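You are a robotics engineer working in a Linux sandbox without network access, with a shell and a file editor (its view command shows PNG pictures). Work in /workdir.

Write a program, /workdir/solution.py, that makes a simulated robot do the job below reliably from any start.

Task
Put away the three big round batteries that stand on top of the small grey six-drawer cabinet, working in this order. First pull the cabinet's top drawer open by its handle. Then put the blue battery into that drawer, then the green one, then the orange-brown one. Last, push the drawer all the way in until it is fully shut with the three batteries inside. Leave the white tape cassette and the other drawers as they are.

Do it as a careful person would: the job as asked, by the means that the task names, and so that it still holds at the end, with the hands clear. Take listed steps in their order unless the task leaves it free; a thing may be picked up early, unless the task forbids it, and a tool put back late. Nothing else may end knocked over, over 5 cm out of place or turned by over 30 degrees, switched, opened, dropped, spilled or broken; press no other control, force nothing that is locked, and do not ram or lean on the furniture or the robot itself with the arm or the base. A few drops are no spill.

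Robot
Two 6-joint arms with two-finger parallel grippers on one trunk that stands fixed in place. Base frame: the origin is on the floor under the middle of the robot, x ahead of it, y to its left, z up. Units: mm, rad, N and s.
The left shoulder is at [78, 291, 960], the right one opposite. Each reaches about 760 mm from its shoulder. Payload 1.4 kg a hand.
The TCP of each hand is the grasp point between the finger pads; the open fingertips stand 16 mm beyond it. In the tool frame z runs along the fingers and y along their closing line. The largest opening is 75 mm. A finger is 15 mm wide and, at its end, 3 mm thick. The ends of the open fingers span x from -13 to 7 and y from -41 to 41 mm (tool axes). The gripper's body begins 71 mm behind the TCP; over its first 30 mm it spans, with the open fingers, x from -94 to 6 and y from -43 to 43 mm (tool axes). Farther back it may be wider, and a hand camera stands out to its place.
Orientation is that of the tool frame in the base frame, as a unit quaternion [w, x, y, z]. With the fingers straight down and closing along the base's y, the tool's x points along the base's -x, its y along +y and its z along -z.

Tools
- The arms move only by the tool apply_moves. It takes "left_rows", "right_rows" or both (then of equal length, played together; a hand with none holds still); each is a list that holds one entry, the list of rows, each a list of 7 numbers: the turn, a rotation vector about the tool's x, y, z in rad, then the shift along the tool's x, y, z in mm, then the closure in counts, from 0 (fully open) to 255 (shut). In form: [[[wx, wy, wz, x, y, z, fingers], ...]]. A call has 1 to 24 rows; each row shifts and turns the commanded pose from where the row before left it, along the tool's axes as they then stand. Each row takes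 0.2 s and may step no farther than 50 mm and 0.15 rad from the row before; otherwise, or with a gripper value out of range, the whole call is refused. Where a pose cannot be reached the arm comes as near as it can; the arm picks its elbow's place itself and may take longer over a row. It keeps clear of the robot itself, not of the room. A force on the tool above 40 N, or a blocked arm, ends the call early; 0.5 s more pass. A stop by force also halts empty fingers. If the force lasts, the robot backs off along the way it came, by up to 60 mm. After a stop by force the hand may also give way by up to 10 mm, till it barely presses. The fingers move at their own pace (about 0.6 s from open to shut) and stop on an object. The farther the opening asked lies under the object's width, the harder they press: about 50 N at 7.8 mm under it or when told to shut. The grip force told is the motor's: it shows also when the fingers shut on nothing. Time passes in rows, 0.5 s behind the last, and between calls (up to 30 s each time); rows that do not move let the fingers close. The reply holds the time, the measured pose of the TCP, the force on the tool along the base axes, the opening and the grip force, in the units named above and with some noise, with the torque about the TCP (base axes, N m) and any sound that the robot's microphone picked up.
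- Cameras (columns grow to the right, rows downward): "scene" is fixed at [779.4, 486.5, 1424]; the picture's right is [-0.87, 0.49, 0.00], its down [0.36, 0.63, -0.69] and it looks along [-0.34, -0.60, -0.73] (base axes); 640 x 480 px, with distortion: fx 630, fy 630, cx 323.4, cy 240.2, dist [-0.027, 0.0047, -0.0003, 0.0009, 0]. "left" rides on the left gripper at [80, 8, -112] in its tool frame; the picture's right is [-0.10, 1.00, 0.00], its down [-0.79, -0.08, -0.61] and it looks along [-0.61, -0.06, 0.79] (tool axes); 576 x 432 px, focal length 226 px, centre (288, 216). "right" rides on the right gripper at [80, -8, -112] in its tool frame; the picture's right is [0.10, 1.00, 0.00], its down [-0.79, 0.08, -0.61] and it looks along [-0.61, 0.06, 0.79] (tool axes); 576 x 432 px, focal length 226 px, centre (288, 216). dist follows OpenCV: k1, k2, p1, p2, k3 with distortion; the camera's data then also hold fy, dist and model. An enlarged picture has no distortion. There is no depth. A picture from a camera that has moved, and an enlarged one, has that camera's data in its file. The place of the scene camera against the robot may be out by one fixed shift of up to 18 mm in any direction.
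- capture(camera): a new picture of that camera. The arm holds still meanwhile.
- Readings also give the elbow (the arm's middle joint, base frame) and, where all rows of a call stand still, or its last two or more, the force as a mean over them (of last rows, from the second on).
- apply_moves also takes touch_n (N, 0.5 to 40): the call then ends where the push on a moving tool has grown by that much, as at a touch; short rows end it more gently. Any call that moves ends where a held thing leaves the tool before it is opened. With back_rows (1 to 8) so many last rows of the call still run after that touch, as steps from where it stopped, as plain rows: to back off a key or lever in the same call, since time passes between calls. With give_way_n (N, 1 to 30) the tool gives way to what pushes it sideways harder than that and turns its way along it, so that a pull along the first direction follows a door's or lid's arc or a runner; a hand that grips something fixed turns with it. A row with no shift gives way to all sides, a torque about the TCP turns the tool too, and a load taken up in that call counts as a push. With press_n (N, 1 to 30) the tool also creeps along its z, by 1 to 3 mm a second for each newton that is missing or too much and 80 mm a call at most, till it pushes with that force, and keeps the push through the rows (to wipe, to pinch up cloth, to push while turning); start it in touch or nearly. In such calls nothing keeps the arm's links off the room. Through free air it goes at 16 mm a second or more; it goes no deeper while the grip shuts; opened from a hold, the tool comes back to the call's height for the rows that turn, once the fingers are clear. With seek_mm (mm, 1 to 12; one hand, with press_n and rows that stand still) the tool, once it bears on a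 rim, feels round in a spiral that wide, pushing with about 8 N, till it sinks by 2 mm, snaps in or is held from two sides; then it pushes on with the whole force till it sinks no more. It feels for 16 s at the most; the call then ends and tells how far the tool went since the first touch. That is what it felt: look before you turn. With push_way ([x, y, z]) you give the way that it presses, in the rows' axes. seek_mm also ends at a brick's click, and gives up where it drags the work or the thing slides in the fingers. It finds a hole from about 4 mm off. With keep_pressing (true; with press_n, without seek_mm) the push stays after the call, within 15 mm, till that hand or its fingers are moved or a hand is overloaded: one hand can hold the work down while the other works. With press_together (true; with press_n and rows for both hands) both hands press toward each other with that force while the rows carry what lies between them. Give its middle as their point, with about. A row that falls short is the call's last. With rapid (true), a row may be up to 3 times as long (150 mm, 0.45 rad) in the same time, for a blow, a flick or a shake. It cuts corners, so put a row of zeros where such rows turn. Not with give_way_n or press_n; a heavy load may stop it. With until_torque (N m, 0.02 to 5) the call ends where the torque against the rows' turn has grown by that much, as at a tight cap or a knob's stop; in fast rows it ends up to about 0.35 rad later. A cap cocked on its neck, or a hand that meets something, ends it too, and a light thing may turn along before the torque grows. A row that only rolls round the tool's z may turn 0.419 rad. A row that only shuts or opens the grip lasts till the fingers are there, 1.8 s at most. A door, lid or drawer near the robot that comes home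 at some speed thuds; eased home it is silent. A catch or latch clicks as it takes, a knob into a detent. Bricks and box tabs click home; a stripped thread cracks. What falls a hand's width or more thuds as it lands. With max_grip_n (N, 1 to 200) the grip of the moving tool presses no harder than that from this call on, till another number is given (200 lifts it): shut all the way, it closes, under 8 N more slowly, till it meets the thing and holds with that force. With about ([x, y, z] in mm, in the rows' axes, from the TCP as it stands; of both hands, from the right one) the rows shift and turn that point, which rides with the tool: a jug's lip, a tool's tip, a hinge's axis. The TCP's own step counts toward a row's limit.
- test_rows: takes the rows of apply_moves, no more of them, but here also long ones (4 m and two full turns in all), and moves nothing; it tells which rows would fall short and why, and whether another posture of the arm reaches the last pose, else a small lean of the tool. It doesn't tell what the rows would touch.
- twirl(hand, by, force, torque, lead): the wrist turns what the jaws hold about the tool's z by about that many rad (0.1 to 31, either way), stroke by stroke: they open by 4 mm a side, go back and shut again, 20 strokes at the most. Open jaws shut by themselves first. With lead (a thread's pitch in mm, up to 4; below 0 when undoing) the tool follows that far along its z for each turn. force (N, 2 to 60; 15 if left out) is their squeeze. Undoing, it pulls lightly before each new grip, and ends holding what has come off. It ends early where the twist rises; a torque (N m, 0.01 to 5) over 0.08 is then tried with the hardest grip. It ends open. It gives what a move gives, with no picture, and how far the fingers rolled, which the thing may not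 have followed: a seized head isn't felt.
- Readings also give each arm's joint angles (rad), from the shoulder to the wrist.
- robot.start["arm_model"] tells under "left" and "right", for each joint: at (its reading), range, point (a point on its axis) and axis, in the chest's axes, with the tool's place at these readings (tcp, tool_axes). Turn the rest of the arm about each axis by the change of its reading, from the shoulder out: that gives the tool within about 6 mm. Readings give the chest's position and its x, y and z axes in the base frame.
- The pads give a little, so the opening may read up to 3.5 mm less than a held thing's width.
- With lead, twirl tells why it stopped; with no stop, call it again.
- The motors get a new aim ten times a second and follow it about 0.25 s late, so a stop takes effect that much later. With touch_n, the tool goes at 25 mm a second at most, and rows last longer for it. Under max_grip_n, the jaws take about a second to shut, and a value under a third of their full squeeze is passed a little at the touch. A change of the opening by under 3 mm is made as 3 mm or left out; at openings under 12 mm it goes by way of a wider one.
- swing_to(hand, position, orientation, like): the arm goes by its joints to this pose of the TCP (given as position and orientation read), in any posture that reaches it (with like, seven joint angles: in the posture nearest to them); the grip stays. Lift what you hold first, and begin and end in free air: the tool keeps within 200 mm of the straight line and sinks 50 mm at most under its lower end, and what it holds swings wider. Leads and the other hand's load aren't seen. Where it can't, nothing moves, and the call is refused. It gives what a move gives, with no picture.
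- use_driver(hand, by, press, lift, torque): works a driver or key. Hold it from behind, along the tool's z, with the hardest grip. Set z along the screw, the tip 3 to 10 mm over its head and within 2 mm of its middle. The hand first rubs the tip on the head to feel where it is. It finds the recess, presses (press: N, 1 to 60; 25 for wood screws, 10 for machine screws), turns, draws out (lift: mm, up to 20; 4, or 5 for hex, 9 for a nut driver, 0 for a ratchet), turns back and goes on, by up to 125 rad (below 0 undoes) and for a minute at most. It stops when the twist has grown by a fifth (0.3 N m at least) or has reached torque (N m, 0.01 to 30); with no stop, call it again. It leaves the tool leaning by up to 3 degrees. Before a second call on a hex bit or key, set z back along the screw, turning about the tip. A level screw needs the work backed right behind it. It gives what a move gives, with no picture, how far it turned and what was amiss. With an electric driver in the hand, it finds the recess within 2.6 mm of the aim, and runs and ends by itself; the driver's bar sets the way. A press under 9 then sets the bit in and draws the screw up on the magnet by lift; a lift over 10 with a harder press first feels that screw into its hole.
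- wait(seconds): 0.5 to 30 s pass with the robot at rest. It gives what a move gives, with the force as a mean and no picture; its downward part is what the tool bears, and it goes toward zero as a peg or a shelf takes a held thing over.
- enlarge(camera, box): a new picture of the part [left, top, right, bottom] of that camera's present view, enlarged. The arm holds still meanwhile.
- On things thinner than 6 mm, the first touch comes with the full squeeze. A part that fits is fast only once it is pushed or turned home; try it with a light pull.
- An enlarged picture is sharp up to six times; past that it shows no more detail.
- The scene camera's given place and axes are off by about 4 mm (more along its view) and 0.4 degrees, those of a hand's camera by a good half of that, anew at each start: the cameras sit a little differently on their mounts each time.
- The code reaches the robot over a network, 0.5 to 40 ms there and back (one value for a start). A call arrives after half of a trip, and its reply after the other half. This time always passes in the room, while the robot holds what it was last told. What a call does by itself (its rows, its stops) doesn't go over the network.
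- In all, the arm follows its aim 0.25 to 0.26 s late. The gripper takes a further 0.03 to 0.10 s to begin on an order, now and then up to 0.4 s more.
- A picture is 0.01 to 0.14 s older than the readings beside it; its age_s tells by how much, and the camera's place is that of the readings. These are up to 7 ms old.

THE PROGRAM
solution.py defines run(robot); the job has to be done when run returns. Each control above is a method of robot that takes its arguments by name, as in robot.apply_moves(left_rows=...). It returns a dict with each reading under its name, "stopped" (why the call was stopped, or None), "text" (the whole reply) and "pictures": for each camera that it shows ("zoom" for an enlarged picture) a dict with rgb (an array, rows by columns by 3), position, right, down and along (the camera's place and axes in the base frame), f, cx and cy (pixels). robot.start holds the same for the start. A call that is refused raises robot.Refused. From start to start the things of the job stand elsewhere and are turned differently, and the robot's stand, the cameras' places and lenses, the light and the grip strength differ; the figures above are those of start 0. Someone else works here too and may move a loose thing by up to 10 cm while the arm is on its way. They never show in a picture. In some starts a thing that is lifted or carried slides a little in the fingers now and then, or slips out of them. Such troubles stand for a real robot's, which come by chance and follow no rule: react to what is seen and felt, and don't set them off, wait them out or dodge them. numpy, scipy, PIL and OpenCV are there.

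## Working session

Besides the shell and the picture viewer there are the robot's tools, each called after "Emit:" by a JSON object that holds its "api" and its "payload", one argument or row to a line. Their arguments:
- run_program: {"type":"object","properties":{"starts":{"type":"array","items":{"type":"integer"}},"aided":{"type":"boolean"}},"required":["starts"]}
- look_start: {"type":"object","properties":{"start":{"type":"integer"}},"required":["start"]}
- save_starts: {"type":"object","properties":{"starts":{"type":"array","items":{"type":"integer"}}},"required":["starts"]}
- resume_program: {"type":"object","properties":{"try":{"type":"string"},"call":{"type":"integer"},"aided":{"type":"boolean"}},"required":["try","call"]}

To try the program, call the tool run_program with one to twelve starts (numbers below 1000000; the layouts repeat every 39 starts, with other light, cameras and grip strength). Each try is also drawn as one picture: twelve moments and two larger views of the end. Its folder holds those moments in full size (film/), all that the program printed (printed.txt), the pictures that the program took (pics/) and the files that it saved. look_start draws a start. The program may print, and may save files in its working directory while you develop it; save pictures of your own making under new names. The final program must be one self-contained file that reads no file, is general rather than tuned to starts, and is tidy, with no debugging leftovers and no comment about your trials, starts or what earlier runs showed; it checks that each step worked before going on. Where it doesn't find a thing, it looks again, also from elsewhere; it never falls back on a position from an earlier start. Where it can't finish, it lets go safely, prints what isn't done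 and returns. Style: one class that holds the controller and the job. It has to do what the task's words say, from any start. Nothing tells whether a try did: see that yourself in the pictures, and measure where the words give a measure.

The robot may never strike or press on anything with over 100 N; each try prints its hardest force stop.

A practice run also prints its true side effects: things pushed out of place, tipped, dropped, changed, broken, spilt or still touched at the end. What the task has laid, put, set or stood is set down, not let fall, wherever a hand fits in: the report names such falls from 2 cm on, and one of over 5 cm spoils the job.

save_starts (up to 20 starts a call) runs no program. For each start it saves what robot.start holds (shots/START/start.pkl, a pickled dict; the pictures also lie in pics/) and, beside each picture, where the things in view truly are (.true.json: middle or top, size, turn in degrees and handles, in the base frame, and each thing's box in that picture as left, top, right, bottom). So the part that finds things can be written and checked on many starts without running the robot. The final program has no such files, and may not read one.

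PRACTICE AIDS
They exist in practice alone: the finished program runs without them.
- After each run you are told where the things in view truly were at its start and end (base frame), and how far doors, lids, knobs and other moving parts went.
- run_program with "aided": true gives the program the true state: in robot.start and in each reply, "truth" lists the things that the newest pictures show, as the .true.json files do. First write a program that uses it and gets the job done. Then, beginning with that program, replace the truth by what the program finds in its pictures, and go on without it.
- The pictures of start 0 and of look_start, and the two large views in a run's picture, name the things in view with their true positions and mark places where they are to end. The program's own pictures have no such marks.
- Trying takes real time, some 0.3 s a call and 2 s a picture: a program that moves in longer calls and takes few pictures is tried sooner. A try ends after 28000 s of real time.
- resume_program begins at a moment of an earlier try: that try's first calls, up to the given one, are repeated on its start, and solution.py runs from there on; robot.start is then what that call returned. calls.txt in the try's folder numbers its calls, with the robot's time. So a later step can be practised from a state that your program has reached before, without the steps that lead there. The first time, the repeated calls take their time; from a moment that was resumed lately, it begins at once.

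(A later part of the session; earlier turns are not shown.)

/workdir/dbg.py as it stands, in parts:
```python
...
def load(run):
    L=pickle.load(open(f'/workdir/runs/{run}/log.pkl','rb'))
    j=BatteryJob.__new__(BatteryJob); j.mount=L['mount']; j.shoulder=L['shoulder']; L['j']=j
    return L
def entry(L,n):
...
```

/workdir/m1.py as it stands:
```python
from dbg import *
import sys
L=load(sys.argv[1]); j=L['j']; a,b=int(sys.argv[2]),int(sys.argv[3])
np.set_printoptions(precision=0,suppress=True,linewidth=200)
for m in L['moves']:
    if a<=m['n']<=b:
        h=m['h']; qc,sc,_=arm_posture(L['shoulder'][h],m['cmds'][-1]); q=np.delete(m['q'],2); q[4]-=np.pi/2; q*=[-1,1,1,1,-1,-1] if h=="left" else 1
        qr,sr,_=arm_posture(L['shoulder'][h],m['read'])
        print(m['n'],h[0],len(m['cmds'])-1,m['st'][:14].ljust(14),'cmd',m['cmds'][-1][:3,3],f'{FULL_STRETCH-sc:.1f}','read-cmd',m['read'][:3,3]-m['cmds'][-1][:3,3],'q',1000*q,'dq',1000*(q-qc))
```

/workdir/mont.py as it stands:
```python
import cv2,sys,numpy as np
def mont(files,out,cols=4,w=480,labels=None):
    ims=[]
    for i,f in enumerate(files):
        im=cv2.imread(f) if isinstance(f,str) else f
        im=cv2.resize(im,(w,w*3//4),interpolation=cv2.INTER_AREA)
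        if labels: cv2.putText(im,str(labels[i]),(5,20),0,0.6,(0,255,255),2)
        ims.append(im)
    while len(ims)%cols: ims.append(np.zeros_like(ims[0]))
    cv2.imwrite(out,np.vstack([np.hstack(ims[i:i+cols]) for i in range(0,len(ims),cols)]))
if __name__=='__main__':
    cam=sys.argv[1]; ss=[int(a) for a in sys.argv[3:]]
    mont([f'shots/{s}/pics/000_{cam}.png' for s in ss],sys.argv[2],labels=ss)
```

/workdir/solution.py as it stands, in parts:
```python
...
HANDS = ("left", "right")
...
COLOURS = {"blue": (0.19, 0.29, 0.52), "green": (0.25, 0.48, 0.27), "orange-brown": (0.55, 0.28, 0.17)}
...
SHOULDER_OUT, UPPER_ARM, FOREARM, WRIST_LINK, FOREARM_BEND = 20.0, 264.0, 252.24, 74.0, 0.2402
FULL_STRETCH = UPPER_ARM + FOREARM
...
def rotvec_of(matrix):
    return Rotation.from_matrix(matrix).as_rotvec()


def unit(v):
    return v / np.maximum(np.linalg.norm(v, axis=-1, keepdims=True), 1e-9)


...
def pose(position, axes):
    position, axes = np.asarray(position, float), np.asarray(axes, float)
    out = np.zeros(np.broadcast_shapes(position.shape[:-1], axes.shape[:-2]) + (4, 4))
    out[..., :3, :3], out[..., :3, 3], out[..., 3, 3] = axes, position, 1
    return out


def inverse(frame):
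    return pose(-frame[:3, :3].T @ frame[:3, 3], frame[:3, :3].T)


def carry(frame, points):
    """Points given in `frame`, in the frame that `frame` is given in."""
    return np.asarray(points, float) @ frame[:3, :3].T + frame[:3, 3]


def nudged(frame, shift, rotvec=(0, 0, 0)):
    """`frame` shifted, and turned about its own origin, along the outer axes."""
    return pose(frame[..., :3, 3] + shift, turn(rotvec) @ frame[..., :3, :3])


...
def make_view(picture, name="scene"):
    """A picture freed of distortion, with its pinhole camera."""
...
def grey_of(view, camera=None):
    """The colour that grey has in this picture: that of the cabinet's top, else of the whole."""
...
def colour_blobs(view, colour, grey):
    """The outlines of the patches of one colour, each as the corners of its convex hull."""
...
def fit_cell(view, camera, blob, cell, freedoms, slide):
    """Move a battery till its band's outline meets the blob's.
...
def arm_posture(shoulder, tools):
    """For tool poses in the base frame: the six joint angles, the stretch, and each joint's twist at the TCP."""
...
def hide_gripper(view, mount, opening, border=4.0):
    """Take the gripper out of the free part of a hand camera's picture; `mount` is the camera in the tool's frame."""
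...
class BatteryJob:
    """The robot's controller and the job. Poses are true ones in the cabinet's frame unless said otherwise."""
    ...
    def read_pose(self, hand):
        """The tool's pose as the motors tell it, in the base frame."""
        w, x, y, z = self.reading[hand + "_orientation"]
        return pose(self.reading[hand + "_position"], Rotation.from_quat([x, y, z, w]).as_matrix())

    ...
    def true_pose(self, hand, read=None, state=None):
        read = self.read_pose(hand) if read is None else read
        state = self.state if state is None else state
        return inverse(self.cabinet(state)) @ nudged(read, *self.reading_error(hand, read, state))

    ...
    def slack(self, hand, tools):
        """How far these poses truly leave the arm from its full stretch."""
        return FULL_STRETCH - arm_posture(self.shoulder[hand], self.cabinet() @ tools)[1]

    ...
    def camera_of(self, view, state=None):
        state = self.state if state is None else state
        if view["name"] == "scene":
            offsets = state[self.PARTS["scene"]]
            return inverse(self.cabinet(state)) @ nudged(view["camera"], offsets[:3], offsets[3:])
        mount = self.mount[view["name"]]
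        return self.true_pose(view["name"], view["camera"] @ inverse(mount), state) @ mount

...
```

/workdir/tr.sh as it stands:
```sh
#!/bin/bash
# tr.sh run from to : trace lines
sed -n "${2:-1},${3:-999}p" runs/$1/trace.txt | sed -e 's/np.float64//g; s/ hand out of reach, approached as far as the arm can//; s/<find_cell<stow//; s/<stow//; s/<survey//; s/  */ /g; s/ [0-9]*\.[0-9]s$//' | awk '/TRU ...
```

```bash
cd /workdir; python3 - <<'E'
import re
s=open('dbg.py').read()
s=s.replace("j.shoulder=L['shoulder']; L['j']=j","j.shoulder=L['shoulder']; L['j']=j\n    st=L.get('first_twists') or {h:arm_posture(j.shoulder[h],next((m['before'] for m in L['moves'] if m['h']==h)))[2] for h in HANDS}; j.first_twists=st")
open('dbg.py','w').write(s)
E
for s in 1 10 11 16; do echo $s; grep "move<pick_stretched" runs/022_start$s/trace.txt | cut -c1-90 | head -3; done
cat > x2.py <<'E'
import pickle,time,glob
def run(robot):
    for d in glob.glob('/workdir/runs/022_start*'):
        L=pickle.load(open(d+'/log.pkl','rb'))
        m=[m for m in L['moves'] if m['st'].startswith('move<pick_stretched') and np.abs(m['read'][:3,3]-robot.start[m['h']+'_position']).max()<1.5]
        if m: break
    else: raise SystemExit('nope')
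    m=m[0]; h=m['h']; sh=L['shoulder'][h]; cmd=[m['cmds'][-1]]; B=cmd[0]; out=[]
    def rows_of(path):
        rows=[]; c=cmd[0]
        for p in path:
            s=inverse(c)@p; rows.append([*rotvec_of(s[:3,:3]).tolist(),*s[:3,3].tolist(),0]); c=p
        return {h+'_rows':[rows]}
    def go(path):
        r=robot.apply_moves(**rows_of(path)); cmd[0]=path[-1]
        sh_=[r[k] for k in r if 'reach' in k]
        if sh_:
            print('short',sh_[0][-60:],r['stopped']); w,x,y,z=r[h+'_orientation']; cmd[0]=pose(r[h+'_position'],Rotation.from_quat([x,y,z,w]).as_matrix())
    def film(tag):
        o=[]
        for k in range(5):
            w=robot.wait(seconds=0.5); o.append((w[h+'_joint angles'][3]*1000,w[h+'_position'][2]))
        print(tag,np.round(o).T.astype(int).tolist())
    def stretched(p,margin):
        for _ in range(8):
            e=FULL_STRETCH-margin-arm_posture(sh,p)[1]; w=p[:3,3]-sh; p=nudged(p,e*unit(w*[1,1,0]))
        return p
    def probe():
        o=[]
        for mg in np.arange(3,-12,-1.0):
            t=robot.test_rows(**rows_of([stretched(B,mg)]))['text']
            k=re.search(r'short by (\S+)',t); o.append(f"{mg:.0f}:{k[1] if k else '-'}")
        print(*o)
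    print(d[-8:],h,m['n']); probe()
    B=nudged(B,15*Z)
    go([stretched(B,x) for x in (20,14,10,7,5,3.5,2.5,2)]); last=2; probe(); film(2)
    for mg in (0,-1,-2,-3,-4,-5,-6):
        if 'short by' in robot.test_rows(**rows_of([stretched(B,mg)]))['text']: print('limit',mg); break
        go([stretched(B,x) for x in np.linspace(last,mg,6)[1:]]); last=mg; film(mg)
    probe()
E
cat src/[a-e]_*.py x2.py > solution.py
```

```text
1
47 59.3 r 7 move<pick_stretched<pick<stow [ 180.  -134.8  709.5] F [-8 -2  4] w 74.8
10
50 62.6 l 7 move<pick_stretched<pick<stow [112.4 -18.3 700.9] F [-7  2  3] w 74.8
71 95.6 l 7 move<pick_stretched<pick<stow [116.9 -20.5 711.1] F [-7  3  3] w 74.8 stops so
90 126.8 l 8 move<pick_stretched<pick<stow [114.  -20.3 708.1] F [-7  3  2] w 74.8 stops s
11
122 146.6 r 9 move<pick_stretched<pick<stow [205.8 -10.8 712.4] F [-3 -1  2] w 75.0
147 184.7 r 9 move<pick_stretched<pick<stow [202.7 -10.8 705.9] F [-6 -2  3] w 75.0
174 223.7 r 10 move<pick_stretched<pick<stow [200.5 -11.9 697.7] F [-2 -1  2] w 75.0
16
93 103.7 r 7 move<pick_stretched<pick<stow [228.8   0.4 709.7] F [-3  0  1] w 74.7
127 147.0 r 7 move<pick_stretched<pick<stow [227.3  -1.7 709.5] F [-6 -1  3] w 74.7
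198 239.8 r 7 move<pick_stretched<pick<stow [212.2  66.7 711.9] F [-6 -3  3] w 75.0
```

Emit:
{"api": "resume_program", "payload": {
  "try": "022_start10",
  "call": 50
}}

```text
start 10: the program ran to its end; ended at 116 s after 100 calls; force stops 0; side effects: none; picture: runs/023_start10/film.png
truly, at the start (base frame, mm): top manuals cabinet drawer middle [698.0, 30.0, 537.0], slid to 0.0 (shut 0.0, open 315.0); d cell middle [705.0, 6.0, 650.0], turned 174.0 degrees; d cell middle [758.0, -67.0, 650.0], turned 51.0 degrees; d cell middle [634.0, 66.0, 650.0], turned -134.0 degrees; dehumidifier power button middle [612.0, -415.0, 920.0], slid to -0.0 (shut 0.0, open 4.0)
truly, at the end (base frame, mm): top manuals cabinet drawer middle [452.0, 30.0, 537.0], slid to 245.8 (shut 0.0, open 315.0); d cell middle [705.0, 6.0, 650.0], turned 174.0 degrees; top manuals cabinet drawer inside top [525.0, 30.0, 516.0], turned -90.0 degrees; d cell middle [758.0, -67.0, 650.0], turned 51.0 degrees; d cell middle [634.0, 66.0, 650.0], turned -134.0 degrees; new label tape cassette middle [808.0, 30.0, 630.0], turned 90.0 degrees; second manuals cabinet drawer middle [698.0, 30.0, 441.0], slid to 0.0 (shut 0.0, open 315.0); dehumidifier power button middle [612.0, -415.0, 920.0], slid to -0.0 (shut 0.0, open 4.0); dehumidifier cord middle [881.0, -250.0, 684.0]; dehumidifier plug middle [956.0, -180.0, 800.0], turned -90.0 degrees; third manuals cabinet drawer middle [698.0, 30.0, 345.0], slid to 0.0 (shut 0.0, open 315.0); fourth manuals cabinet drawer middle [698.0, 30.0, 249.0], slid to 0.0 (shut 0.0, open 315.0)
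truly, parts that move: top manuals cabinet drawer slides from 0 (shut) to 315 (open) mm: 0 at the start, 0 to 245.8 on the way, 245.8 at the end; dehumidifier power button slides from 0 (shut) to 4 (open) mm: -0 at the start, -0 to -0 on the way, -0 at the end; furnace burner door turns from 0 (shut) to 100 (open) degrees: 0 at the start, 0 to 0 on the way, 0 at the end; second manuals cabinet drawer slides from 0 (shut) to 315 (open) mm: 0 at the start, 0 to 0 on the way, 0 at the end; third manuals cabinet drawer slides from 0 (shut) to 315 (open) mm: 0 at the start, 0 to 0 on the way, 0 at the end; fourth manuals cabinet drawer slides from 0 (shut) to 315 (open) mm: 0 at the start, 0 to 0 on the way, 0 at the end; fifth manuals cabinet drawer slides from 0 (shut) to 315 (open) mm: 0 at the start, 0 to 0 on the way, 0 at the end
_start10 left 50
3:- 2:- 1:- 0:- -1:3.0 -2:5.0 -3:4.0 -4:5.0 -5:6.0 -6:7.0 -7:8.0 -8:9.0 -9:10.0 -10:11.0 -11:12.0
3:- 2:- 1:- 0:- -1:- -2:- -3:4.0 -4:5.0 -5:6.0 -6:7.0 -7:8.0 -8:9.0 -9:10.0 -10:11.0 -11:12.0
2 [[415, 415, 415, 415, 414], [734, 734, 735, 735, 735]]
0 [[384, 384, 384, 384, 384], [705, 705, 705, 705, 705]]
-1 [[387, 387, 387, 387, 387], [702, 702, 702, 702, 702]]
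-2 [[387, 387, 387, 387, 387], [702, 702, 702, 702, 702]]
-3 [[353, 353, 353, 353, 353], [700, 700, 700, 700, 700]]
-4 [[386, 386, 386, 386, 386], [701, 701, 701, 701, 701]]
-5 [[386, 386, 386, 386, 386], [701, 701, 701, 701, 701]]
-6 [[386, 386, 386, 386, 386], [701, 701, 701, 701, 700]]
3:- 2:- 1:- 0:- -1:- -2:- -3:- -4:- -5:- -6:- -7:3.0 -8:4.0 -9:5.0 -10:6.0 -11:7.0
```

```bash
cd /workdir; python3 m1.py 022_start1 47 66 | cut -c1-150; echo; python3 m1.py 022_start11 122 133| cut -c1-150; python3 m1.py 022_start11 147 160| cut -c1-150; echo;  python3 m1.py 022_start16 93 110| cut -c1-150; python3 m1.py 022_start16 198 215| cut -c1-150
```

```text
47 r 7 move<pick_stre cmd [ 752. -198.  711.] 31.5 read-cmd [ 2. -2.  6.] q [ 138. 1484.  951. -539.  -39.  -63.] dq [ -5. -11.   8. -11.  -9.  -1.]
48 r 22 shift<pick_str cmd [ 787. -194.  711.] -2.0 read-cmd [ 2. -1.  9.] q [ 140. 1794.  274. -178.  -39.  -63.] dq [ -2. -26.  34. -27.  -8.  -0.]
50 r 7 shift<lower_by cmd [ 783. -191.  699.] -2.0 read-cmd [-2. -2.  0.] q [ 141. 1838.  246. -166.  -37.  -63.] dq [ -7.  -4.   6.   1. -13.  -1.]
52 r 6 shift<lower_by cmd [ 781. -192.  690.] -2.0 read-cmd [-0. -1.  6.] q [ 147. 1852.  244. -194.  -26.  -63.] dq [ -2. -13.   4.   7.  -7.  -0.]
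54 r 5 shift<lower_by cmd [ 779. -193.  683.] -2.0 read-cmd [ 3. -0. 15.] q [ 145. 1855.  244. -213.  -28.  -63.] dq [ -2. -25.   4.   5.  -7.  -1.]
56 r 6 shift<lower_by cmd [ 776. -194.  674.] -2.0 read-cmd [-1. -0.  5.] q [ 145. 1859.  298. -251.  -28.  -63.] dq [ -1. -36.  58. -25.  -4.  -1.]
58 r 10 shift<lower_by cmd [ 781. -195.  689.] -2.0 read-cmd [-4.  0. -5.] q [ 143. 1861.  265. -213.  -28.  -63.] dq [  0.  -4.  25. -14.  -0.   1.]
60 r 4 shift<lower_by cmd [ 782. -196.  692.] -2.0 read-cmd [-4.  0. -2.] q [ 143. 1813.  342. -243.  -28.  -63.] dq [  2. -47. 102. -50.   1.   2.]
62 r 4 grip<shut_on<p cmd [ 782. -196.  692.] -2.0 read-cmd [-1.  1.  4.] q [ 143. 1824.  304. -227.  -28.  -63.] dq [  2. -36.  64. -34.   1.   2.]
63 r 4 grip<shut_on<p cmd [ 782. -196.  692.] -2.0 read-cmd [-1.  1.  4.] q [ 143. 1827.  298. -227.  -28.  -63.] dq [  2. -33.  58. -34.   1.   2.]
64 r 7 shift<pick_str cmd [ 786. -195.  708.] -2.0 read-cmd [ -7.  -0. -11.] q [ 141. 1829.  258. -154.  -28.  -63.] dq [ 0.  1. 18.  7.  2.  2.]
65 r 5 shift<pick_str cmd [ 788. -195.  716.] -2.0 read-cmd [ -9.  -1. -18.] q [ 141. 1836.  237. -133.  -28.  -63.] dq [ 0. 24. -3. 12.  2.  2.]
66 r 5 shift<pick_str cmd [ 790. -195.  724.] -2.0 read-cmd [-12.  -0. -26.] q [ 143. 1824.  250. -119.  -28.  -63.] dq [ 2. 28. 10. 10.  2.  2.]

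122 r 9 move<pick_stre cmd [735. -82. 692.] 12.0 read-cmd [ 3. -1.  8.] q [ 307. 1609.  679. -319.  -12.    0.] dq [ -3. -17.   7.   1.  -3.  -1.]
123 r 17 shift<pick_str cmd [749. -78. 692.] -2.0 read-cmd [ 0. -1.  5.] q [ 307. 1792.  304. -131.  -12.    0.] dq [ -2. -38.  64. -40.  -2.  -1.]
125 r 7 shift<lower_by cmd [746. -78. 680.] -2.0 read-cmd [ 1. -2. 10.] q [ 307. 1784.  342. -145.  -12.    0.] dq [ -5. -70. 102. -31.  -6.  -2.]
127 r 11 shift<lower_by cmd [746. -79. 678.] -2.0 read-cmd [13.  4. 40.] q [ 309. 1801.  264. -166.  -11.    0.] dq [ -1. -58.  24. -39.  -2.  -2.]
129 r 7 shift<pick_str cmd [750. -77. 694.] -2.0 read-cmd [1. 0. 9.] q [ 311. 1801.  272. -113.  -11.    0.] dq [  1. -26.  32. -18.  -2.  -2.]
130 r 5 shift<pick_str cmd [752. -77. 702.] -2.0 read-cmd [-0.  0.  5.] q [ 311. 1796.  264.  -96.  -11.    0.] dq [  1. -15.  24. -17.  -2.  -1.]
131 r 5 shift<pick_str cmd [754. -76. 710.] -2.0 read-cmd [-2. -0. -3.] q [ 311. 1796.  264.  -96.  -11.    0.] dq [  1.   0.  24. -33.  -1.  -1.]
132 r 5 shift<pick_str cmd [756. -75. 715.] -2.0 read-cmd [-4. -1. -7.] q [ 311. 1803.  234.  -65.  -11.    0.] dq [ 1. 14. -6.  0. -1. -0.]
133 r 5 shift<pick_str cmd [757. -75. 723.] -2.0 read-cmd [-12.  -4. -28.] q [ 311. 1812.  239.  -42.  -11.    0.] dq [ 1. 39. -1.  7. -1. -0.]
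147 r 9 move<pick_stre cmd [735. -83. 691.] 12.2 read-cmd [-0. -0.  2.] q [ 309. 1614.  689. -323.   -7.    2.] dq [ -0. -10.  13.  -1.   1.   2.]
148 r 17 shift<pick_str cmd [749. -79. 691.] -2.0 read-cmd [1. 0. 9.] q [ 309. 1784.  312. -133.   -7.    2.] dq [  0. -46.  72. -42.   1.   2.]
150 r 7 shift<lower_by cmd [746. -79. 679.] -2.0 read-cmd [ 5.  1. 21.] q [ 309. 1784.  312. -133.   -7.    2.] dq [ -1. -69.  72. -21.  -0.   2.]
152 r 10 shift<lower_by cmd [749. -78. 688.] -2.0 read-cmd [-14.  -5. -29.] q [ 309. 1862.  272. -112.   -7.    2.] dq [-1. 21. 32.  3. -1.  0.]
154 r 6 shift<lower_by cmd [752. -76. 698.] -2.0 read-cmd [-17.  -6. -37.] q [ 311. 1852.  279. -101.   -7.    2.] dq [-1. 30. 39. -5. -2. -0.]
156 r 5 shift<lower_by cmd [753. -75. 706.] -2.0 read-cmd [-5. -3. -7.] q [ 311. 1791.  297. -106.   -7.    2.] dq [ -2. -16.  57. -25.  -3.  -0.]
158 r 7 shift<pick_str cmd [757. -74. 722.] -2.0 read-cmd [-15.  -5. -36.] q [ 311. 1813.  262.  -51.   -7.    2.] dq [-1. 38. 22. -2. -2. -0.]
159 r 5 shift<pick_str cmd [758. -74. 730.] -2.0 read-cmd [-14.  -5. -34.] q [ 311. 1787.  278.  -42.   -7.    2.] dq [-1. 28. 38. -9. -2. -0.]
160 r 5 shift<pick_str cmd [760. -73. 738.] -2.0 read-cmd [-5. -2. -8.] q [ 311. 1728.  295.  -42.   -7.    2.] dq [ -1. -16.  55. -25.  -2.  -0.]

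93 r 7 move<pick_stre cmd [ 748. -165.  710.] 30.2 read-cmd [2. 1. 6.] q [ 197. 1499.  929. -539.   21.   17.] dq [ 0. -8.  1. -5.  1. -2.]
94 r 20 shift<pick_str cmd [ 781. -160.  710.] -2.0 read-cmd [ -9.  -1. -18.] q [ 197. 1848.  244. -162.   21.   17.] dq [ 2. 23.  4.  2.  3. -1.]
96 r 5 shift<lower_by cmd [ 780. -160.  706.] -2.0 read-cmd [-3.  0. -1.] q [ 197. 1810.  295. -201.   19.   17.] dq [  3. -24.  55. -28.   2.  -1.]
98 r 7 shift<lower_by cmd [ 777. -162.  694.] -2.0 read-cmd [-3.  1.  3.] q [ 195. 1792.  368. -264.   19.   17.] dq [  2. -69. 128. -55.   3.  -1.]
100 r 6 shift<lower_by cmd [ 775. -163.  686.] -2.0 read-cmd [-2.  2.  4.] q [ 195. 1819.  354. -290.   19.   17.] dq [  3. -60. 114. -59.   5.  -1.]
102 r 4 shift<lower_by cmd [ 775. -164.  683.] -2.0 read-cmd [-0.  2.  6.] q [ 194. 1841.  314. -276.   19.   17.] dq [  3. -44.  74. -40.   6.  -0.]
104 r 5 shift<lower_by cmd [ 773. -165.  677.] -2.0 read-cmd [-1.  2.  6.] q [ 194. 1855.  311. -284.   19.   17.] dq [  5. -42.  71. -35.   8.   0.]
106 r 4 shift<lower_by cmd [ 774. -165.  679.] -2.0 read-cmd [-2.  2.  2.] q [ 194. 1876.  274. -265.   19.   17.] dq [  5. -17.  34. -21.   8.   0.]
108 r 4 shift<lower_by cmd [ 775. -165.  683.] -2.0 read-cmd [ -8.   1. -14.] q [ 194. 1913.  225. -229.   19.   17.] dq [  6.  28. -15.   8.   9.   0
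110 r 5 shift<lower_by cmd [ 776. -165.  687.] -2.0 read-cmd [ 3.  4. 16.] q [ 194. 1808.  351. -305.   17.   17.] dq [  7. -69. 111. -77.   8.   1.]
198 r 7 move<pick_stre cmd [ 733. -100.  711.] 29.7 read-cmd [1. 2. 9.] q [ 295. 1487.  939. -538.   22.   19.] dq [  4. -19.  17. -13.   3.  -1.]
199 r 21 shift<pick_str cmd [765. -92. 711.] -2.0 read-cmd [-3.  2.  1.] q [ 295. 1785.  323. -209.   22.   19.] dq [  5. -37.  83. -50.   5.  -1.]
201 r 7 shift<lower_by cmd [762. -93. 699.] -2.0 read-cmd [-5.  1. -4.] q [ 293. 1799.  356. -253.   22.   19.] dq [  4. -48. 116. -66.   5.  -2.]
203 r 5 shift<lower_by cmd [761. -94. 693.] -2.0 read-cmd [-1.  2.  5.] q [ 291. 1813.  332. -262.   22.   19.] dq [  3. -48.  92. -56.   6.  -2.]
205 r 6 shift<lower_by cmd [758. -96. 684.] -2.0 read-cmd [-1.  3.  8.] q [ 291. 1799.  391. -311.   22.   19.] dq [  5. -78. 151. -95.  11.  -2.]
207 r 5 shift<lower_by cmd [757. -97. 680.] -2.0 read-cmd [-0.  3.  7.] q [ 291. 1840.  325. -283.   21.   19.] dq [  6. -45.  85. -58.  11.  -2.]
209 r 4 grip<shut_on<p cmd [757. -97. 680.] -2.0 read-cmd [-2.  3.  5.] q [ 290. 1841.  325. -278.   12.   19.] dq [  5. -44.  85. -53.   2.  -2.]
210 r 4 grip<shut_on<p cmd [757. -97. 680.] -2.0 read-cmd [-1.  3.  4.] q [ 290. 1873.  267. -253.   16.   19.] dq [  5. -12.  27. -28.   6.  -2.]
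211 r 7 shift<pick_str cmd [762. -96. 696.] -2.0 read-cmd [-19.  -3. -38.] q [ 288. 1897.  236. -152.   14.   19.] dq [ 4. 44. -4. 40.  4. -2.]
212 r 5 shift<pick_str cmd [764. -95. 704.] -2.0 read-cmd [-10.  -0. -16.] q [ 288. 1824.  304. -188.   14.   19.] dq [  4. -13.  64. -12.   4.  -2.]
213 r 5 shift<pick_str cmd [766. -95. 712.] -2.0 read-cmd [-5.  1. -8.] q [ 288. 1820.  274. -192.   14.   19.] dq [  4.  -1.  34. -32.   4.  -2.]
214 r 20 shift<pick_str cmd [ 734. -101.  714.] 29.9 read-cmd [ -5.  -1. -14.] q [ 290. 1520.  920. -513.   14.   19.] dq [ 2. 22. -4.  5.  2. -0.]
215 r 5 move<put<stow  cmd [ 729. -102.  718.] 33.8 read-cmd [-2.  0. -9.] q [ 290. 1485.  951. -503.   14.   19.] dq [  1.  23. -17.   1.   1.   1.]
```

```bash
cd /workdir; W=130 ./tr.sh 022_start11 150 200; python3 -c "
import pickle
s=pickle.load(open('shots/0/start.pkl','rb')); print(s['arm_model']['left']['range'], s['arm_model'].keys(), s['arm_model']['left'].keys())"
```

```text
 > plan_pick right [219.1 -6.3 681.3] az 18 tilt 70 bite 14 open 75 room -13
117 141.9 r 21 move<travel<hover<pick [196.4 -14.8 780. ] F [-7 -2 2] w 75.0
118 143.3 r 4 move<hover<pick [194.5 -14.3 751. ] F [-8 -1 3] w 75.0
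 > calibrate 119 right 32 [0.5 2.1 1.9] [-0.8 0.3 -0.1 -3.3 -0.3 -0. ]
 > calibrate 120 scene 126
 > note_things b[-49.5 44.2 546.2] g[-131.3 19.8 546.2] o[219.8 -4.7 651.1] cass [347.9 0.4 640. ]
 > close_look True [197. -13.6 749.4] az 18 tilt 69 s [ 3.5 3.2 -0.1]
 > plan_pick right [219. -4.9 682.3] az 18 tilt 70 bite 14 open 75 room -10
122 146.6 r 9 move<pick_stretched<pick [205.8 -10.8 712.4] F [-3 -1 2] w 75.0
123 150.6 r 17 shift<pick_stretched<pick [216.5 -7. 709.4] F [1 0 0] w 75.0
 > close_look True [210.6 -8.8 711.7] az 18 tilt 70 s [-2.4 1.3 2.2]
125 151.6 r 7 shift<lower_by_sight<pick_stretched<pick [207.8 -9.8 704.6] F [0 0 0] w 75.0 right: row 2 (row 2: the arm is stretch
 > close_look True [205.5 -10.9 705.5] az 18 tilt 69 s [-4.6 0.3 3.2]
127 154.5 r 11 shift<lower_by_sight<pick_stretched<pick [217.5 -5.8 734. ] F [-1 -1 8] w 75.0
 > close_look False [217.5 -5.8 734. ] az 18 tilt 74 s [-4.6 0.3 3.2]
129 156.6 r 7 shift<pick_stretched<pick [210.3 -7.9 718.5] F [-2 -2 4] w 75.0
130 158.1 r 5 shift<pick_stretched<pick [211. -7.3 723. ] F [-2 -2 1] w 75.0
131 158.8 r 5 shift<pick_stretched<pick [211.1 -7.2 723. ] F [ 0 -1 2] w 75.0 right: row 1 (row 1: the arm is stretched; short by 
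132 160.4 r 5 shift<pick_stretched<pick [210.6 -7.6 723.8] F [ 0 -1 -1] w 75.0
133 162.0 r 5 shift<pick_stretched<pick [204.8 -9.1 710.4] F [-1 -1 -4] w 75.0
134 167.1 r 23 shift<pick_stretched<pick [184.1 -16. 730.4] F [ 8 1 -4] w 75.0
135 168.7 r 5 shift<park [197.1 -11.3 773.3] F [ 6 2 -2] w 75.0
137 173.5 r 21 move<travel<park [-126.6 -295.7 922.6] F [ 1 1 -3] w 75.0
 > calibrate 138 scene 101
 > calibrate 139 left 141 [ 0.3 -2.5 2.2] [ 1.3 0.4 -0.3 0.7 2.5 0.3]
 > calibrate 140 right 127 [1.1 2.7 1.1] [-0.7 0.3 -0.1 -3.2 -0.3 -0. ]
 > note_things b[-49.5 46. 546.2] g[-130.3 21.2 546.2] o[219.4 -6.5 650. ] cass [348.2 0.6 640. ]
 > plan_pick right [219.1 -6.6 681.3] az 18 tilt 70 bite 15 open 75 room -13
142 179.9 r 21 move<travel<hover<pick [195.1 -14.2 775.8] F [-4 -2 3] w 75.0
143 181.3 r 4 move<hover<pick [194.6 -14.5 747.6] F [-7 -1 3] w 75.0
 > calibrate 144 right 33 [0.8 2.5 1.8] [-0.7 0.3 -0.1 -3.3 -0.4 -0. ]
 > calibrate 145 scene 130
 > note_things b[-49.6 44.2 546.1] g[-130.9 20. 546.2] o[220.3 -4.8 650.9] cass [347.9 0.4 640. ]
 > close_look True [197.2 -13.6 746.7] az 17 tilt 69 s [ 3.6 3.6 -0. ]
 > plan_pick right [219. -5.2 682.2] az 18 tilt 70 bite 14 open 75 room -10
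147 184.7 r 9 move<pick_stretched<pick [202.7 -10.8 705.9] F [-6 -2 3] w 75.0
148 188.6 r 17 shift<pick_stretched<pick [217.9 -5.9 713. ] F [-5 -2 4] w 75.0
 > close_look True [216.6 -7.1 714.5] az 18 tilt 70 s [2.2 2.4 1.4]
150 189.5 r 7 shift<lower_by_sight<pick_stretched<pick [216.6 -7.1 714.5] F [-5 -2 4] w 75.0 right: row 1 (row 1: the arm is stret
 > close_look True [216.6 -7.1 714.4] az 18 tilt 70 s [2.3 2.4 1.4]
152 192.1 r 10 shift<lower_by_sight<pick_stretched<pick [201.3 -11. 672.9] F [ 1 0 -3] w 75.0
 > close_look True [205.4 -10.5 670.1] az 18 tilt 67 s [ 6.4 2.9 -1.5]
154 194.0 r 6 shift<lower_by_sight<pick_stretched<pick [205. -10.3 671.4] F [ 1 0 -4] w 75.0
 > close_look True [202.2 -11.1 672.7] az 18 tilt 66 s [ 3.6 2.1 -0.1]
156 195.6 r 5 shift<lower_by_sight<pick_stretched<pick [215.9 -6.7 710.7] F [-4 -1 3] w 75.0
 > close_look False [215.9 -6.7 710.7] az 18 tilt 69 s [ 3.6 2.1 -0.1]
158 197.7 r 7 shift<pick_stretched<pick [209.8 -8.3 698.1] F [ 0 0 -4] w 75.0
159 199.2 r 5 shift<pick_stretched<pick [212. -7.6 707.7] F [ 2 0 -4] w 75.0
160 200.8 r 5 shift<pick_stretched<pick [222.4 -4.4 742. ] F [-4 -1 4] w 75.0
161 205.9 r 23 shift<pick_stretched<pick [188.3 -14.7 726.2] F [-3 -1 -1] w 75.0
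162 207.5 r 5 shift<park [198.4 -9.9 781.7] F [ 6 2 -2] w 75.0
[[-2.58309, 3.01942], [-1.53589, 2.05949], [0.0, 0.0], [0.03491, 3.05433], [-1.53589, 1.53589], [0.03491, 3.10669], [-2.05949, 2.05949]] dict_keys(['left', 'right']) dict_keys(['at', 'range', 'point', 'axis', 'slides', 'tcp', 'tool_axes'])
```

```bash
cd /workdir
cat > xlib.py <<'E'
import pickle,time,glob
np.set_printoptions(precision=0,suppress=True,linewidth=170)
class Ex:
    def __init__(s,robot,pat='022_start*',st='move<pick_stretched'):
        for d in glob.glob('/workdir/runs/'+pat):
            L=pickle.load(open(d+'/log.pkl','rb'))
            m=[m for m in L['moves'] if m['st'].startswith(st) and np.abs(m['read'][:3,3]-robot.start[m['h']+'_position']).max()<1.5]
            if m: break
        else: raise SystemExit('nope')
        m=m[0]; s.r=robot; s.h=h=m['h']; s.sh=L['shoulder'][h]; s.cmd=m['cmds'][-1]; s.L=L
        j=s.j=BatteryJob.__new__(BatteryJob); j.mount=L['mount']; j.shoulder=L['shoulder']; j.robot=robot
        j.first_twists={k:arm_posture(j.shoulder[k],next((x['before'] for x in L['moves'] if x['h']==k)))[2] for k in HANDS}
        e=[e for e in L['log'] if e['n']>m['n']][0]; j.state=e['state'].copy(); j.slide=e['slide']; j.cells=dict(e['cells']); j.reading=robot.start
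        s.name=min(j.cells,key=lambda n:np.linalg.norm(j.cells[n][:3,3]-j.true_pose(h)[:3,3])); s.cell=j.cells[s.name]
        print(d[-8:],h,m['n'],s.name,s.cell[:3,3])
    def stretched(s,p,margin):
        for _ in range(8):
            e=FULL_STRETCH-margin-arm_posture(s.sh,p)[1]; w=p[:3,3]-s.sh; p=nudged(p,e*unit(w*[1,1,0]))
        return p
    def rows_of(s,path,g=0):
        rows=[]; c=s.cmd
        for p in path:
            x=inverse(c)@p; rows.append([*rotvec_of(x[:3,:3]).tolist(),*x[:3,3].tolist(),g]); c=p
        return {s.h+'_rows':[rows]}
    def go(s,path,g=0):
        r=s.j.reading=s.r.apply_moves(**s.rows_of(path,g)); s.cmd=path[-1]
        k=[r[k] for k in r if 'reach' in k]
        if k or r['stopped']: print('short',k and k[0][-60:],r['stopped']); s.cmd=s.j.read_pose(s.h)
    def like(s,p,b=None):
        q=arm_posture(s.sh,p)[0]
        if b is not None: d=b+FOREARM_BEND-q[2]; q[1:4]+=d*np.array([-0.489,1,-0.511])
        q=q*([-1,1,1,1,-1,-1] if s.h=='left' else 1); q[4]+=np.pi/2
        return np.insert(q,2,0).tolist()
    def swing(s,p,b=None):
        x,y,z,w=Rotation.from_matrix(p[:3,:3]).as_quat(); t=s.j.reading['time']
        try: r=s.j.reading=s.r.swing_to(hand=s.h,position=p[:3,3].tolist(),orientation=[w,x,y,z],like=s.like(p,b))
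        except s.r.Refused as e: print('refused',str(e)[:200]); return
        s.cmd=p
        ex=[l for l in r['text'].split('\n') if not l.startswith(('left_','right_','chest','time'))]
        print(f"  swing {r['time']-t:.1f}s",*[l[:150] for l in ex])
    def true(s):
        j=s.j; h=s.h
        v=make_view(s.r.enlarge(camera=h,box=[130,10,450,250])['pictures']['zoom'],h); hide_gripper(v,j.mount[h],75); cam=j.camera_of(v)
        b=colour_blobs(v,COLOURS[s.name],grey_of(v))
        if not b: return [np.nan]*4
        f=fit_cell(v,cam,b[0],s.cell,np.diag([25,25,25,0,0,0])[:3],None)
        T=nudged(j.true_pose(h,v['camera']@inverse(j.mount[h])),s.cell[:3,3]-f[:3,3]); tip=carry(T,16*Z)-s.cell[:3,3]
        return [tip[2]-23.3,tip@unit(T[:3,2]*[1,1,0]),tip@T[:3,1],j.slack(h,T)]
    def film(s,tag,n=3,dt=0.6):
        o=[]
        for k in range(n):
            w=s.j.reading=s.r.wait(seconds=dt); o.append([w[s.h+'_joint angles'][3]*1000,w[s.h+'_position'][2]-s.cmd[2,3],*s.true()])
        o=np.array(o).T; print(tag,'J3',o[0],'dz',o[1],'over top',o[2],'bite',o[3],'side',o[4],'slack',o[5])
E
cat > x3.py <<'E'
def run(robot):
    x=Ex(robot); B=nudged(x.cmd,15*Z)
    x.go([x.stretched(B,m) for m in (12,10,8,7,6,5,5,5)]); x.film('m5',1)
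    x.swing(x.stretched(B,0),0); x.film('swing0')
    for z in (-8,-16,-24,-16,-8,-14):
        x.swing(x.stretched(nudged(B,z*Z),0),0); x.film(f'z{z}',2)
    x.go([x.cmd]*4); x.film('hold',2)
E
cat src/[a-h]_*.py xlib.py x3.py > solution.py
```

```text
(no output)
```

Emit:
{"api": "resume_program", "payload": {
  "try": "022_start11",
  "call": 122
}}

```text
start 11: the program ran to its end; ended at 178 s after 45 calls; force stops 0; side effects: none; picture: runs/024_start11/film.png
truly, at the start (base frame, mm): top manuals cabinet drawer middle [648.0, -70.0, 537.0], slid to 0.0 (shut 0.0, open 315.0); d cell middle [666.0, -43.0, 650.0], turned -78.0 degrees; d cell middle [637.0, 41.0, 650.0], turned -146.0 degrees; d cell middle [751.0, -75.0, 650.0], turned -161.0 degrees; dehumidifier power button middle [562.0, -515.0, 920.0], slid to -0.0 (shut 0.0, open 4.0)
truly, at the end (base frame, mm): top manuals cabinet drawer middle [414.0, -70.0, 537.0], slid to 233.5 (shut 0.0, open 315.0); d cell middle [482.0, -24.0, 545.0], turned -54.0 degrees; top manuals cabinet drawer inside top [488.0, -70.0, 516.0], turned -90.0 degrees; d cell middle [401.0, -48.0, 545.0], turned 171.0 degrees; d cell middle [751.0, -75.0, 650.0], turned -161.0 degrees; new label tape cassette middle [876.0, -70.0, 630.0], turned 90.0 degrees; dehumidifier plug middle [906.0, -280.0, 800.0], turned -90.0 degrees; dehumidifier cord middle [831.0, -350.0, 684.0]; second manuals cabinet drawer middle [648.0, -70.0, 441.0], slid to 0.0 (shut 0.0, open 315.0); third manuals cabinet drawer middle [648.0, -70.0, 345.0], slid to 0.0 (shut 0.0, open 315.0); furnace burner door middle [248.0, 543.0, 1160.0], turned to 0.0 degrees (shut 0.0, open 100.0)
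truly, parts that move: top manuals cabinet drawer slides from 0 (shut) to 315 (open) mm: 0 at the start, 0 to 233.9 on the way, 233.5 at the end; dehumidifier power button slides from 0 (shut) to 4 (open) mm: -0 at the start, -0 to -0 on the way, -0 at the end; furnace burner door turns from 0 (shut) to 100 (open) degrees: 0 at the start, 0 to 0 on the way, 0 at the end; second manuals cabinet drawer slides from 0 (shut) to 315 (open) mm: 0 at the start, 0 to 0 on the way, 0 at the end; third manuals cabinet drawer slides from 0 (shut) to 315 (open) mm: 0 at the start, 0 to 0 on the way, 0 at the end; fourth manuals cabinet drawer slides from 0 (shut) to 315 (open) mm: 0 at the start, 0 to 0 on the way, 0 at the end; fifth manuals cabinet drawer slides from 0 (shut) to 315 (open) mm: 0 at the start, 0 to 0 on the way, 0 at the end
_start11 right 122 orange-brown [220.  -5. 658.]
m5 J3 [527.] dz [3.] over top [37.] bite [5.] side [-2.] slack [19.]
  swing 1.1s
swing0 J3 [283. 283. 283.] dz [-11. -11. -11.] over top [21. 21. 21.] bite [6. 7. 7.] side [-1. -1. -1.] slack [12. 12. 12.]
  swing 0.8s
z-8 J3 [302. 302.] dz [8. 8.] over top [33. 33.] bite [14. 15.] side [-1. -1.] slack [10. 10.]
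  swing 0.9s
z-16 J3 [293. 291.] dz [-5. -5.] over top [11. 11.] bite [10. 10.] side [-1. -1.] slack [7. 7.]
  swing 0.8s
z-24 J3 [283. 281.] dz [12. 12.] over top [19. 19.] bite [21. 21.] side [-1. -1.] slack [0. 0.]
  swing 0.9s
z-16 J3 [264. 272.] dz [-18. -21.] over top [ 9. -6.] bite [12.  2.] side [-1. -1.] slack [3. 8.]
  swing 0.8s
z-8 J3 [290. 281.] dz [ 8. 13.] over top [27. 36.] bite [21. 25.] side [-1. -1.] slack [2. 0.]
  swing 0.9s
z-14 J3 [271. 271.] dz [12. 13.] over top [29. 29.] bite [27. 27.] side [-1. -1.] slack [-3. -3.]
hold J3 [269. 269.] dz [13. 13.] over top [29. 29.] bite [27. 27.] side [-1. -1.] slack [-3. -3.]
```

```bash
cd /workdir; cat > x3.py <<'E'
def run(robot):
    x=Ex(robot); B=nudged(x.cmd,20*Z)
    x.go([x.stretched(B,m) for m in (12,10,8,7,6,5,5,5)]); x.film('m5',1)
    for mg in (-0.4,-1.0,-1.8,-2.6):
      for z in (0,-8,-16,-8):
        x.swing(x.stretched(nudged(B,z*Z),mg),0); x.film(f'm{mg} z{z}',2)
    x.go([x.cmd]*4); x.film('hold',2)
E
cat src/[a-h]_*.py xlib.py x3.py > solution.py
```

```text
(no output)
```

Emit:
{"api": "resume_program", "payload": {
  "try": "022_start11",
  "call": 122
}}

```text
start 11: the program ran to its end; ended at 203 s after 88 calls; force stops 0; side effects: none; picture: runs/025_start11/film.png
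truly, at the start (base frame, mm): top manuals cabinet drawer middle [648.0, -70.0, 537.0], slid to 0.0 (shut 0.0, open 315.0); d cell middle [666.0, -43.0, 650.0], turned -78.0 degrees; d cell middle [637.0, 41.0, 650.0], turned -146.0 degrees; d cell middle [751.0, -75.0, 650.0], turned -161.0 degrees; dehumidifier power button middle [562.0, -515.0, 920.0], slid to -0.0 (shut 0.0, open 4.0)
truly, at the end (base frame, mm): top manuals cabinet drawer middle [414.0, -70.0, 537.0], slid to 233.5 (shut 0.0, open 315.0); d cell middle [482.0, -24.0, 545.0], turned -54.0 degrees; top manuals cabinet drawer inside top [488.0, -70.0, 516.0], turned -90.0 degrees; d cell middle [401.0, -48.0, 545.0], turned 171.0 degrees; d cell middle [751.0, -75.0, 650.0], turned -161.0 degrees; new label tape cassette middle [876.0, -70.0, 630.0], turned 90.0 degrees; dehumidifier plug middle [906.0, -280.0, 800.0], turned -90.0 degrees; second manuals cabinet drawer middle [648.0, -70.0, 441.0], slid to 0.0 (shut 0.0, open 315.0); dehumidifier cord middle [831.0, -350.0, 684.0]; third manuals cabinet drawer middle [648.0, -70.0, 345.0], slid to 0.0 (shut 0.0, open 315.0); furnace burner door middle [248.0, 543.0, 1160.0], turned to 0.0 degrees (shut 0.0, open 100.0)
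truly, parts that move: top manuals cabinet drawer slides from 0 (shut) to 315 (open) mm: 0 at the start, 0 to 233.5 on the way, 233.5 at the end; dehumidifier power button slides from 0 (shut) to 4 (open) mm: -0 at the start, -0 to -0 on the way, -0 at the end; second manuals cabinet drawer slides from 0 (shut) to 315 (open) mm: 0 at the start, 0 to 0 on the way, 0 at the end; third manuals cabinet drawer slides from 0 (shut) to 315 (open) mm: 0 at the start, 0 to 0 on the way, 0 at the end; furnace burner door turns from 0 (shut) to 100 (open) degrees: 0 at the start, 0 to 0 on the way, 0 at the end
_start11 right 122 orange-brown [220.  -5. 658.]
m5 J3 [529.] dz [-3.] over top [35.] bite [4.] side [-2.] slack [19.]
  swing 1.1s
m-0.4 z0 J3 [297. 297.] dz [12. 11.] over top [51. 49.] bite [17. 17.] side [-2. -2.] slack [13. 12.]
  swing 0.9s
m-0.4 z-8 J3 [291. 291.] dz [13. 13.] over top [43. 43.] bite [21. 21.] side [-1. -1.] slack [6. 6.]
  swing 0.8s
m-0.4 z-16 J3 [302. 298.] dz [-0.  1.] over top [18. 23.] bite [10. 13.] side [-1. -1.] slack [10.  8.]
  swing 0.9s
m-0.4 z-8 J3 [291. 290.] dz [7. 7.] over top [35. 35.] bite [19. 19.] side [-1. -1.] slack [5. 5.]
  swing 0.9s
m-1.0 z0 J3 [278. 278.] dz [-20. -20.] over top [16. 16.] bite [6. 6.] side [-1. -1.] slack [10. 10.]
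  swing 0.9s
m-1.0 z-8 J3 [295. 295.] dz [14. 13.] over top [44. 43.] bite [19. 19.] side [-1. -1.] slack [8. 8.]
  swing 0.9s
m-1.0 z-16 J3 [300. 300.] dz [13. 13.] over top [35. 35.] bite [16. 16.] side [-1. -1.] slack [9. 9.]
  swing 0.8s
m-1.0 z-8 J3 [307. 309.] dz [-19. -19.] over top [11. 11.] bite [-3. -3.] side [-0. -0.] slack [18. 18.]
  swing 0.8s
m-1.8 z0 J3 [295. 286.] dz [ 8. 12.] over top [ 4. 48.] bite [ 0. 25.] side [-0. -1.] slack [16.  3.]
  swing 0.9s
m-1.8 z-8 J3 [278. 269.] dz [ 6. 11.] over top [20. 38.] bite [20. 29.] side [-0. -1.] slack [ 1. -3.]
  swing 0.9s
m-1.8 z-16 J3 [244. 244.] dz [-12. -12.] over top [5. 5.] bite [17. 17.] side [-0. -0.] slack [-3. -3.]
  swing 0.8s
m-1.8 z-8 J3 [253. 253.] dz [-14. -14.] over top [11. 11.] bite [19. 19.] side [-0. -0.] slack [-3. -3.]
refused it found no way there; nothing moved
m-2.6 z0 J3 [253. 253.] dz [-14. -14.] over top [11. 11.] bite [19. 19.] side [-0. -0.] slack [-3. -3.]
refused it found no way there; nothing moved
m-2.6 z-8 J3 [253. 253.] dz [-14. -14.] over top [11. 11.] bite [19. 19.] side [-0. -0.] slack [-3. -3.]
refused it found no way there; nothing moved
m-2.6 z-16 J3 [253. 253.] dz [-14. -14.] over top [12. 12.] bite [19. 20.] side [-0.  0.] slack [-3. -3.]
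refused it found no way there; nothing moved
m-2.6 z-8 J3 [253. 253.] dz [-14. -13.] over top [12. 12.] bite [20. 20.] side [0. 0.] slack [-3. -3.]
hold J3 [255. 255.] dz [-13. -13.] over top [12. 12.] bite [20. 20.] side [0. 0.] slack [-3. -3.]
```

```bash
cd /workdir; sed -i 's/print(f"  swing {r\[.time.\]-t:.1f}s",\*\[l\[:150\] for l in ex\])/ex and print(*[l[:150] for l in ex])/' xlib.py; cat > x3.py <<'E'
def run(robot):
    x=Ex(robot); B=nudged(x.cmd,20*Z)
    x.go([x.stretched(B,m) for m in (12,10,8,7,6,5,5,5)]); x.film('m5',1)
    for mg in (-2.3,-2.1,-2.0,-1.9,-1.8,-1.6,-1.4,-1.2,-1,-0.7,-0.4,0):
        x.swing(x.stretched(B,mg),0)
        if np.abs(x.cmd-x.stretched(B,mg)).max()<1e-6: break
    print('margin',mg)
    for z in (0,0,0,-4,-8,-12,-16,-20,-24,-20,-12,-4):
        x.swing(x.stretched(nudged(B,z*Z),mg),0); x.film(f'z{z}',2,1.0)
    for z in (-4,-8,-12,-16,-20,-24,-20,-12,-4):
        x.go([x.stretched(nudged(B,z*Z),mg)]*3); x.film(f'go z{z}',2,1.0)
E
cat src/[a-h]_*.py xlib.py x3.py > solution.py
```

```text
(no output)
```

Emit:
{"api": "resume_program", "payload": {
  "try": "022_start11",
  "call": 122
}}

```text
start 11: the program ran to its end; ended at 239 s after 109 calls; force stops 0; side effects: none; picture: runs/026_start11/film.png
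truly, at the start (base frame, mm): top manuals cabinet drawer middle [648.0, -70.0, 537.0], slid to 0.0 (shut 0.0, open 315.0); d cell middle [666.0, -43.0, 650.0], turned -78.0 degrees; d cell middle [637.0, 41.0, 650.0], turned -146.0 degrees; d cell middle [751.0, -75.0, 650.0], turned -161.0 degrees; dehumidifier power button middle [562.0, -515.0, 920.0], slid to -0.0 (shut 0.0, open 4.0)
truly, at the end (base frame, mm): top manuals cabinet drawer middle [414.0, -70.0, 537.0], slid to 233.5 (shut 0.0, open 315.0); d cell middle [482.0, -24.0, 545.0], turned -54.0 degrees; top manuals cabinet drawer inside top [488.0, -70.0, 516.0], turned -90.0 degrees; d cell middle [401.0, -48.0, 545.0], turned 171.0 degrees; d cell middle [751.0, -75.0, 650.0], turned -161.0 degrees; new label tape cassette middle [876.0, -70.0, 630.0], turned 90.0 degrees; dehumidifier plug middle [906.0, -280.0, 800.0], turned -90.0 degrees; second manuals cabinet drawer middle [648.0, -70.0, 441.0], slid to 0.0 (shut 0.0, open 315.0); dehumidifier cord middle [831.0, -350.0, 684.0]; third manuals cabinet drawer middle [648.0, -70.0, 345.0], slid to 0.0 (shut 0.0, open 315.0); furnace burner door middle [248.0, 543.0, 1160.0], turned to 0.0 degrees (shut 0.0, open 100.0)
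truly, parts that move: top manuals cabinet drawer slides from 0 (shut) to 315 (open) mm: 0 at the start, 0 to 233.5 on the way, 233.5 at the end; dehumidifier power button slides from 0 (shut) to 4 (open) mm: -0 at the start, -0 to -0 on the way, -0 at the end; second manuals cabinet drawer slides from 0 (shut) to 315 (open) mm: 0 at the start, 0 to 0 on the way, 0 at the end; third manuals cabinet drawer slides from 0 (shut) to 315 (open) mm: 0 at the start, 0 to 0 on the way, 0 at the end; furnace burner door turns from 0 (shut) to 100 (open) degrees: 0 at the start, 0 to 0 on the way, 0 at the end; fourth manuals cabinet drawer slides from 0 (shut) to 315 (open) mm: 0 at the start, 0 to 0 on the way, 0 at the end
_start11 right 122 orange-brown [220.  -5. 658.]
m5 J3 [529.] dz [-3.] over top [35.] bite [4.] side [-2.] slack [19.]
margin -2.3
z0 J3 [286. 286.] dz [-20. -20.] over top [17. 17.] bite [3. 3.] side [-1. -1.] slack [13. 13.]
z0 J3 [288. 288.] dz [-20. -20.] over top [17. 17.] bite [3. 3.] side [-1. -1.] slack [13. 13.]
z0 J3 [288. 288.] dz [-19. -19.] over top [17. 18.] bite [3. 3.] side [-1. -1.] slack [13. 13.]
z-4 J3 [305. 304.] dz [-5. -5.] over top [29. 29.] bite [9. 9.] side [-1. -1.] slack [12. 12.]
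z-8 J3 [286. 286.] dz [13. 13.] over top [42. 42.] bite [24. 23.] side [-1. -1.] slack [3. 3.]
z-12 J3 [269. 269.] dz [11. 11.] over top [34. 34.] bite [28. 28.] side [-1. -1.] slack [-3. -3.]
z-16 J3 [248. 248.] dz [-13. -13.] over top [5. 5.] bite [16. 16.] side [-1. -0.] slack [-2. -2.]
z-20 J3 [276. 274.] dz [1. 1.] over top [16. 16.] bite [21. 21.] side [-0. -0.] slack [-3. -3.]
z-24 J3 [260. 269.] dz [-18. -21.] over top [  7. -10.] bite [14.  2.] side [-0. -0.] slack [1. 7.]
z-20 J3 [274. 274.] dz [-21. -21.] over top [-5. -4.] bite [2. 2.] side [-0. -0.] slack [9. 9.]
z-12 J3 [284. 283.] dz [10. 11.] over top [32. 35.] bite [22. 23.] side [-0. -0.] slack [2. 2.]
z-4 J3 [274. 274.] dz [13. 13.] over top [45. 45.] bite [28. 28.] side [-0. -0.] slack [-0.  0.]
go z-4 J3 [272. 272.] dz [13. 13.] over top [45. 45.] bite [27. 27.] side [-0. -0.] slack [0. 1.]
go z-8 J3 [251. 253.] dz [-10. -10.] over top [16. 16.] bite [18. 18.] side [0. 0.] slack [-0. -0.]
go z-12 J3 [283. 283.] dz [-19. -19.] over top [6. 6.] bite [2. 2.] side [0. 0.] slack [11. 12.]
go z-16 J3 [288. 288.] dz [-21. -21.] over top [0. 0.] bite [-2. -2.] side [0. 0.] slack [13. 13.]
go z-20 J3 [291. 293.] dz [-18. -18.] over top [1. 1.] bite [-2. -2.] side [0. 1.] slack [14. 14.]
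go z-24 J3 [291. 293.] dz [-9. -9.] over top [5. 5.] bite [1. 1.] side [1. 1.] slack [13. 13.]
go z-20 J3 [304. 304.] dz [-17. -17.] over top [2. 2.] bite [-5. -5.] side [1. 1.] slack [17. 17.]
go z-12 J3 [305. 305.] dz [8. 8.] over top [35. 35.] bite [13. 13.] side [1. 1.] slack [12. 12.]
go z-4 J3 [286. 286.] dz [-12. -12.] over top [21. 21.] bite [5. 5.] side [1. 1.] slack [13. 13.]
```

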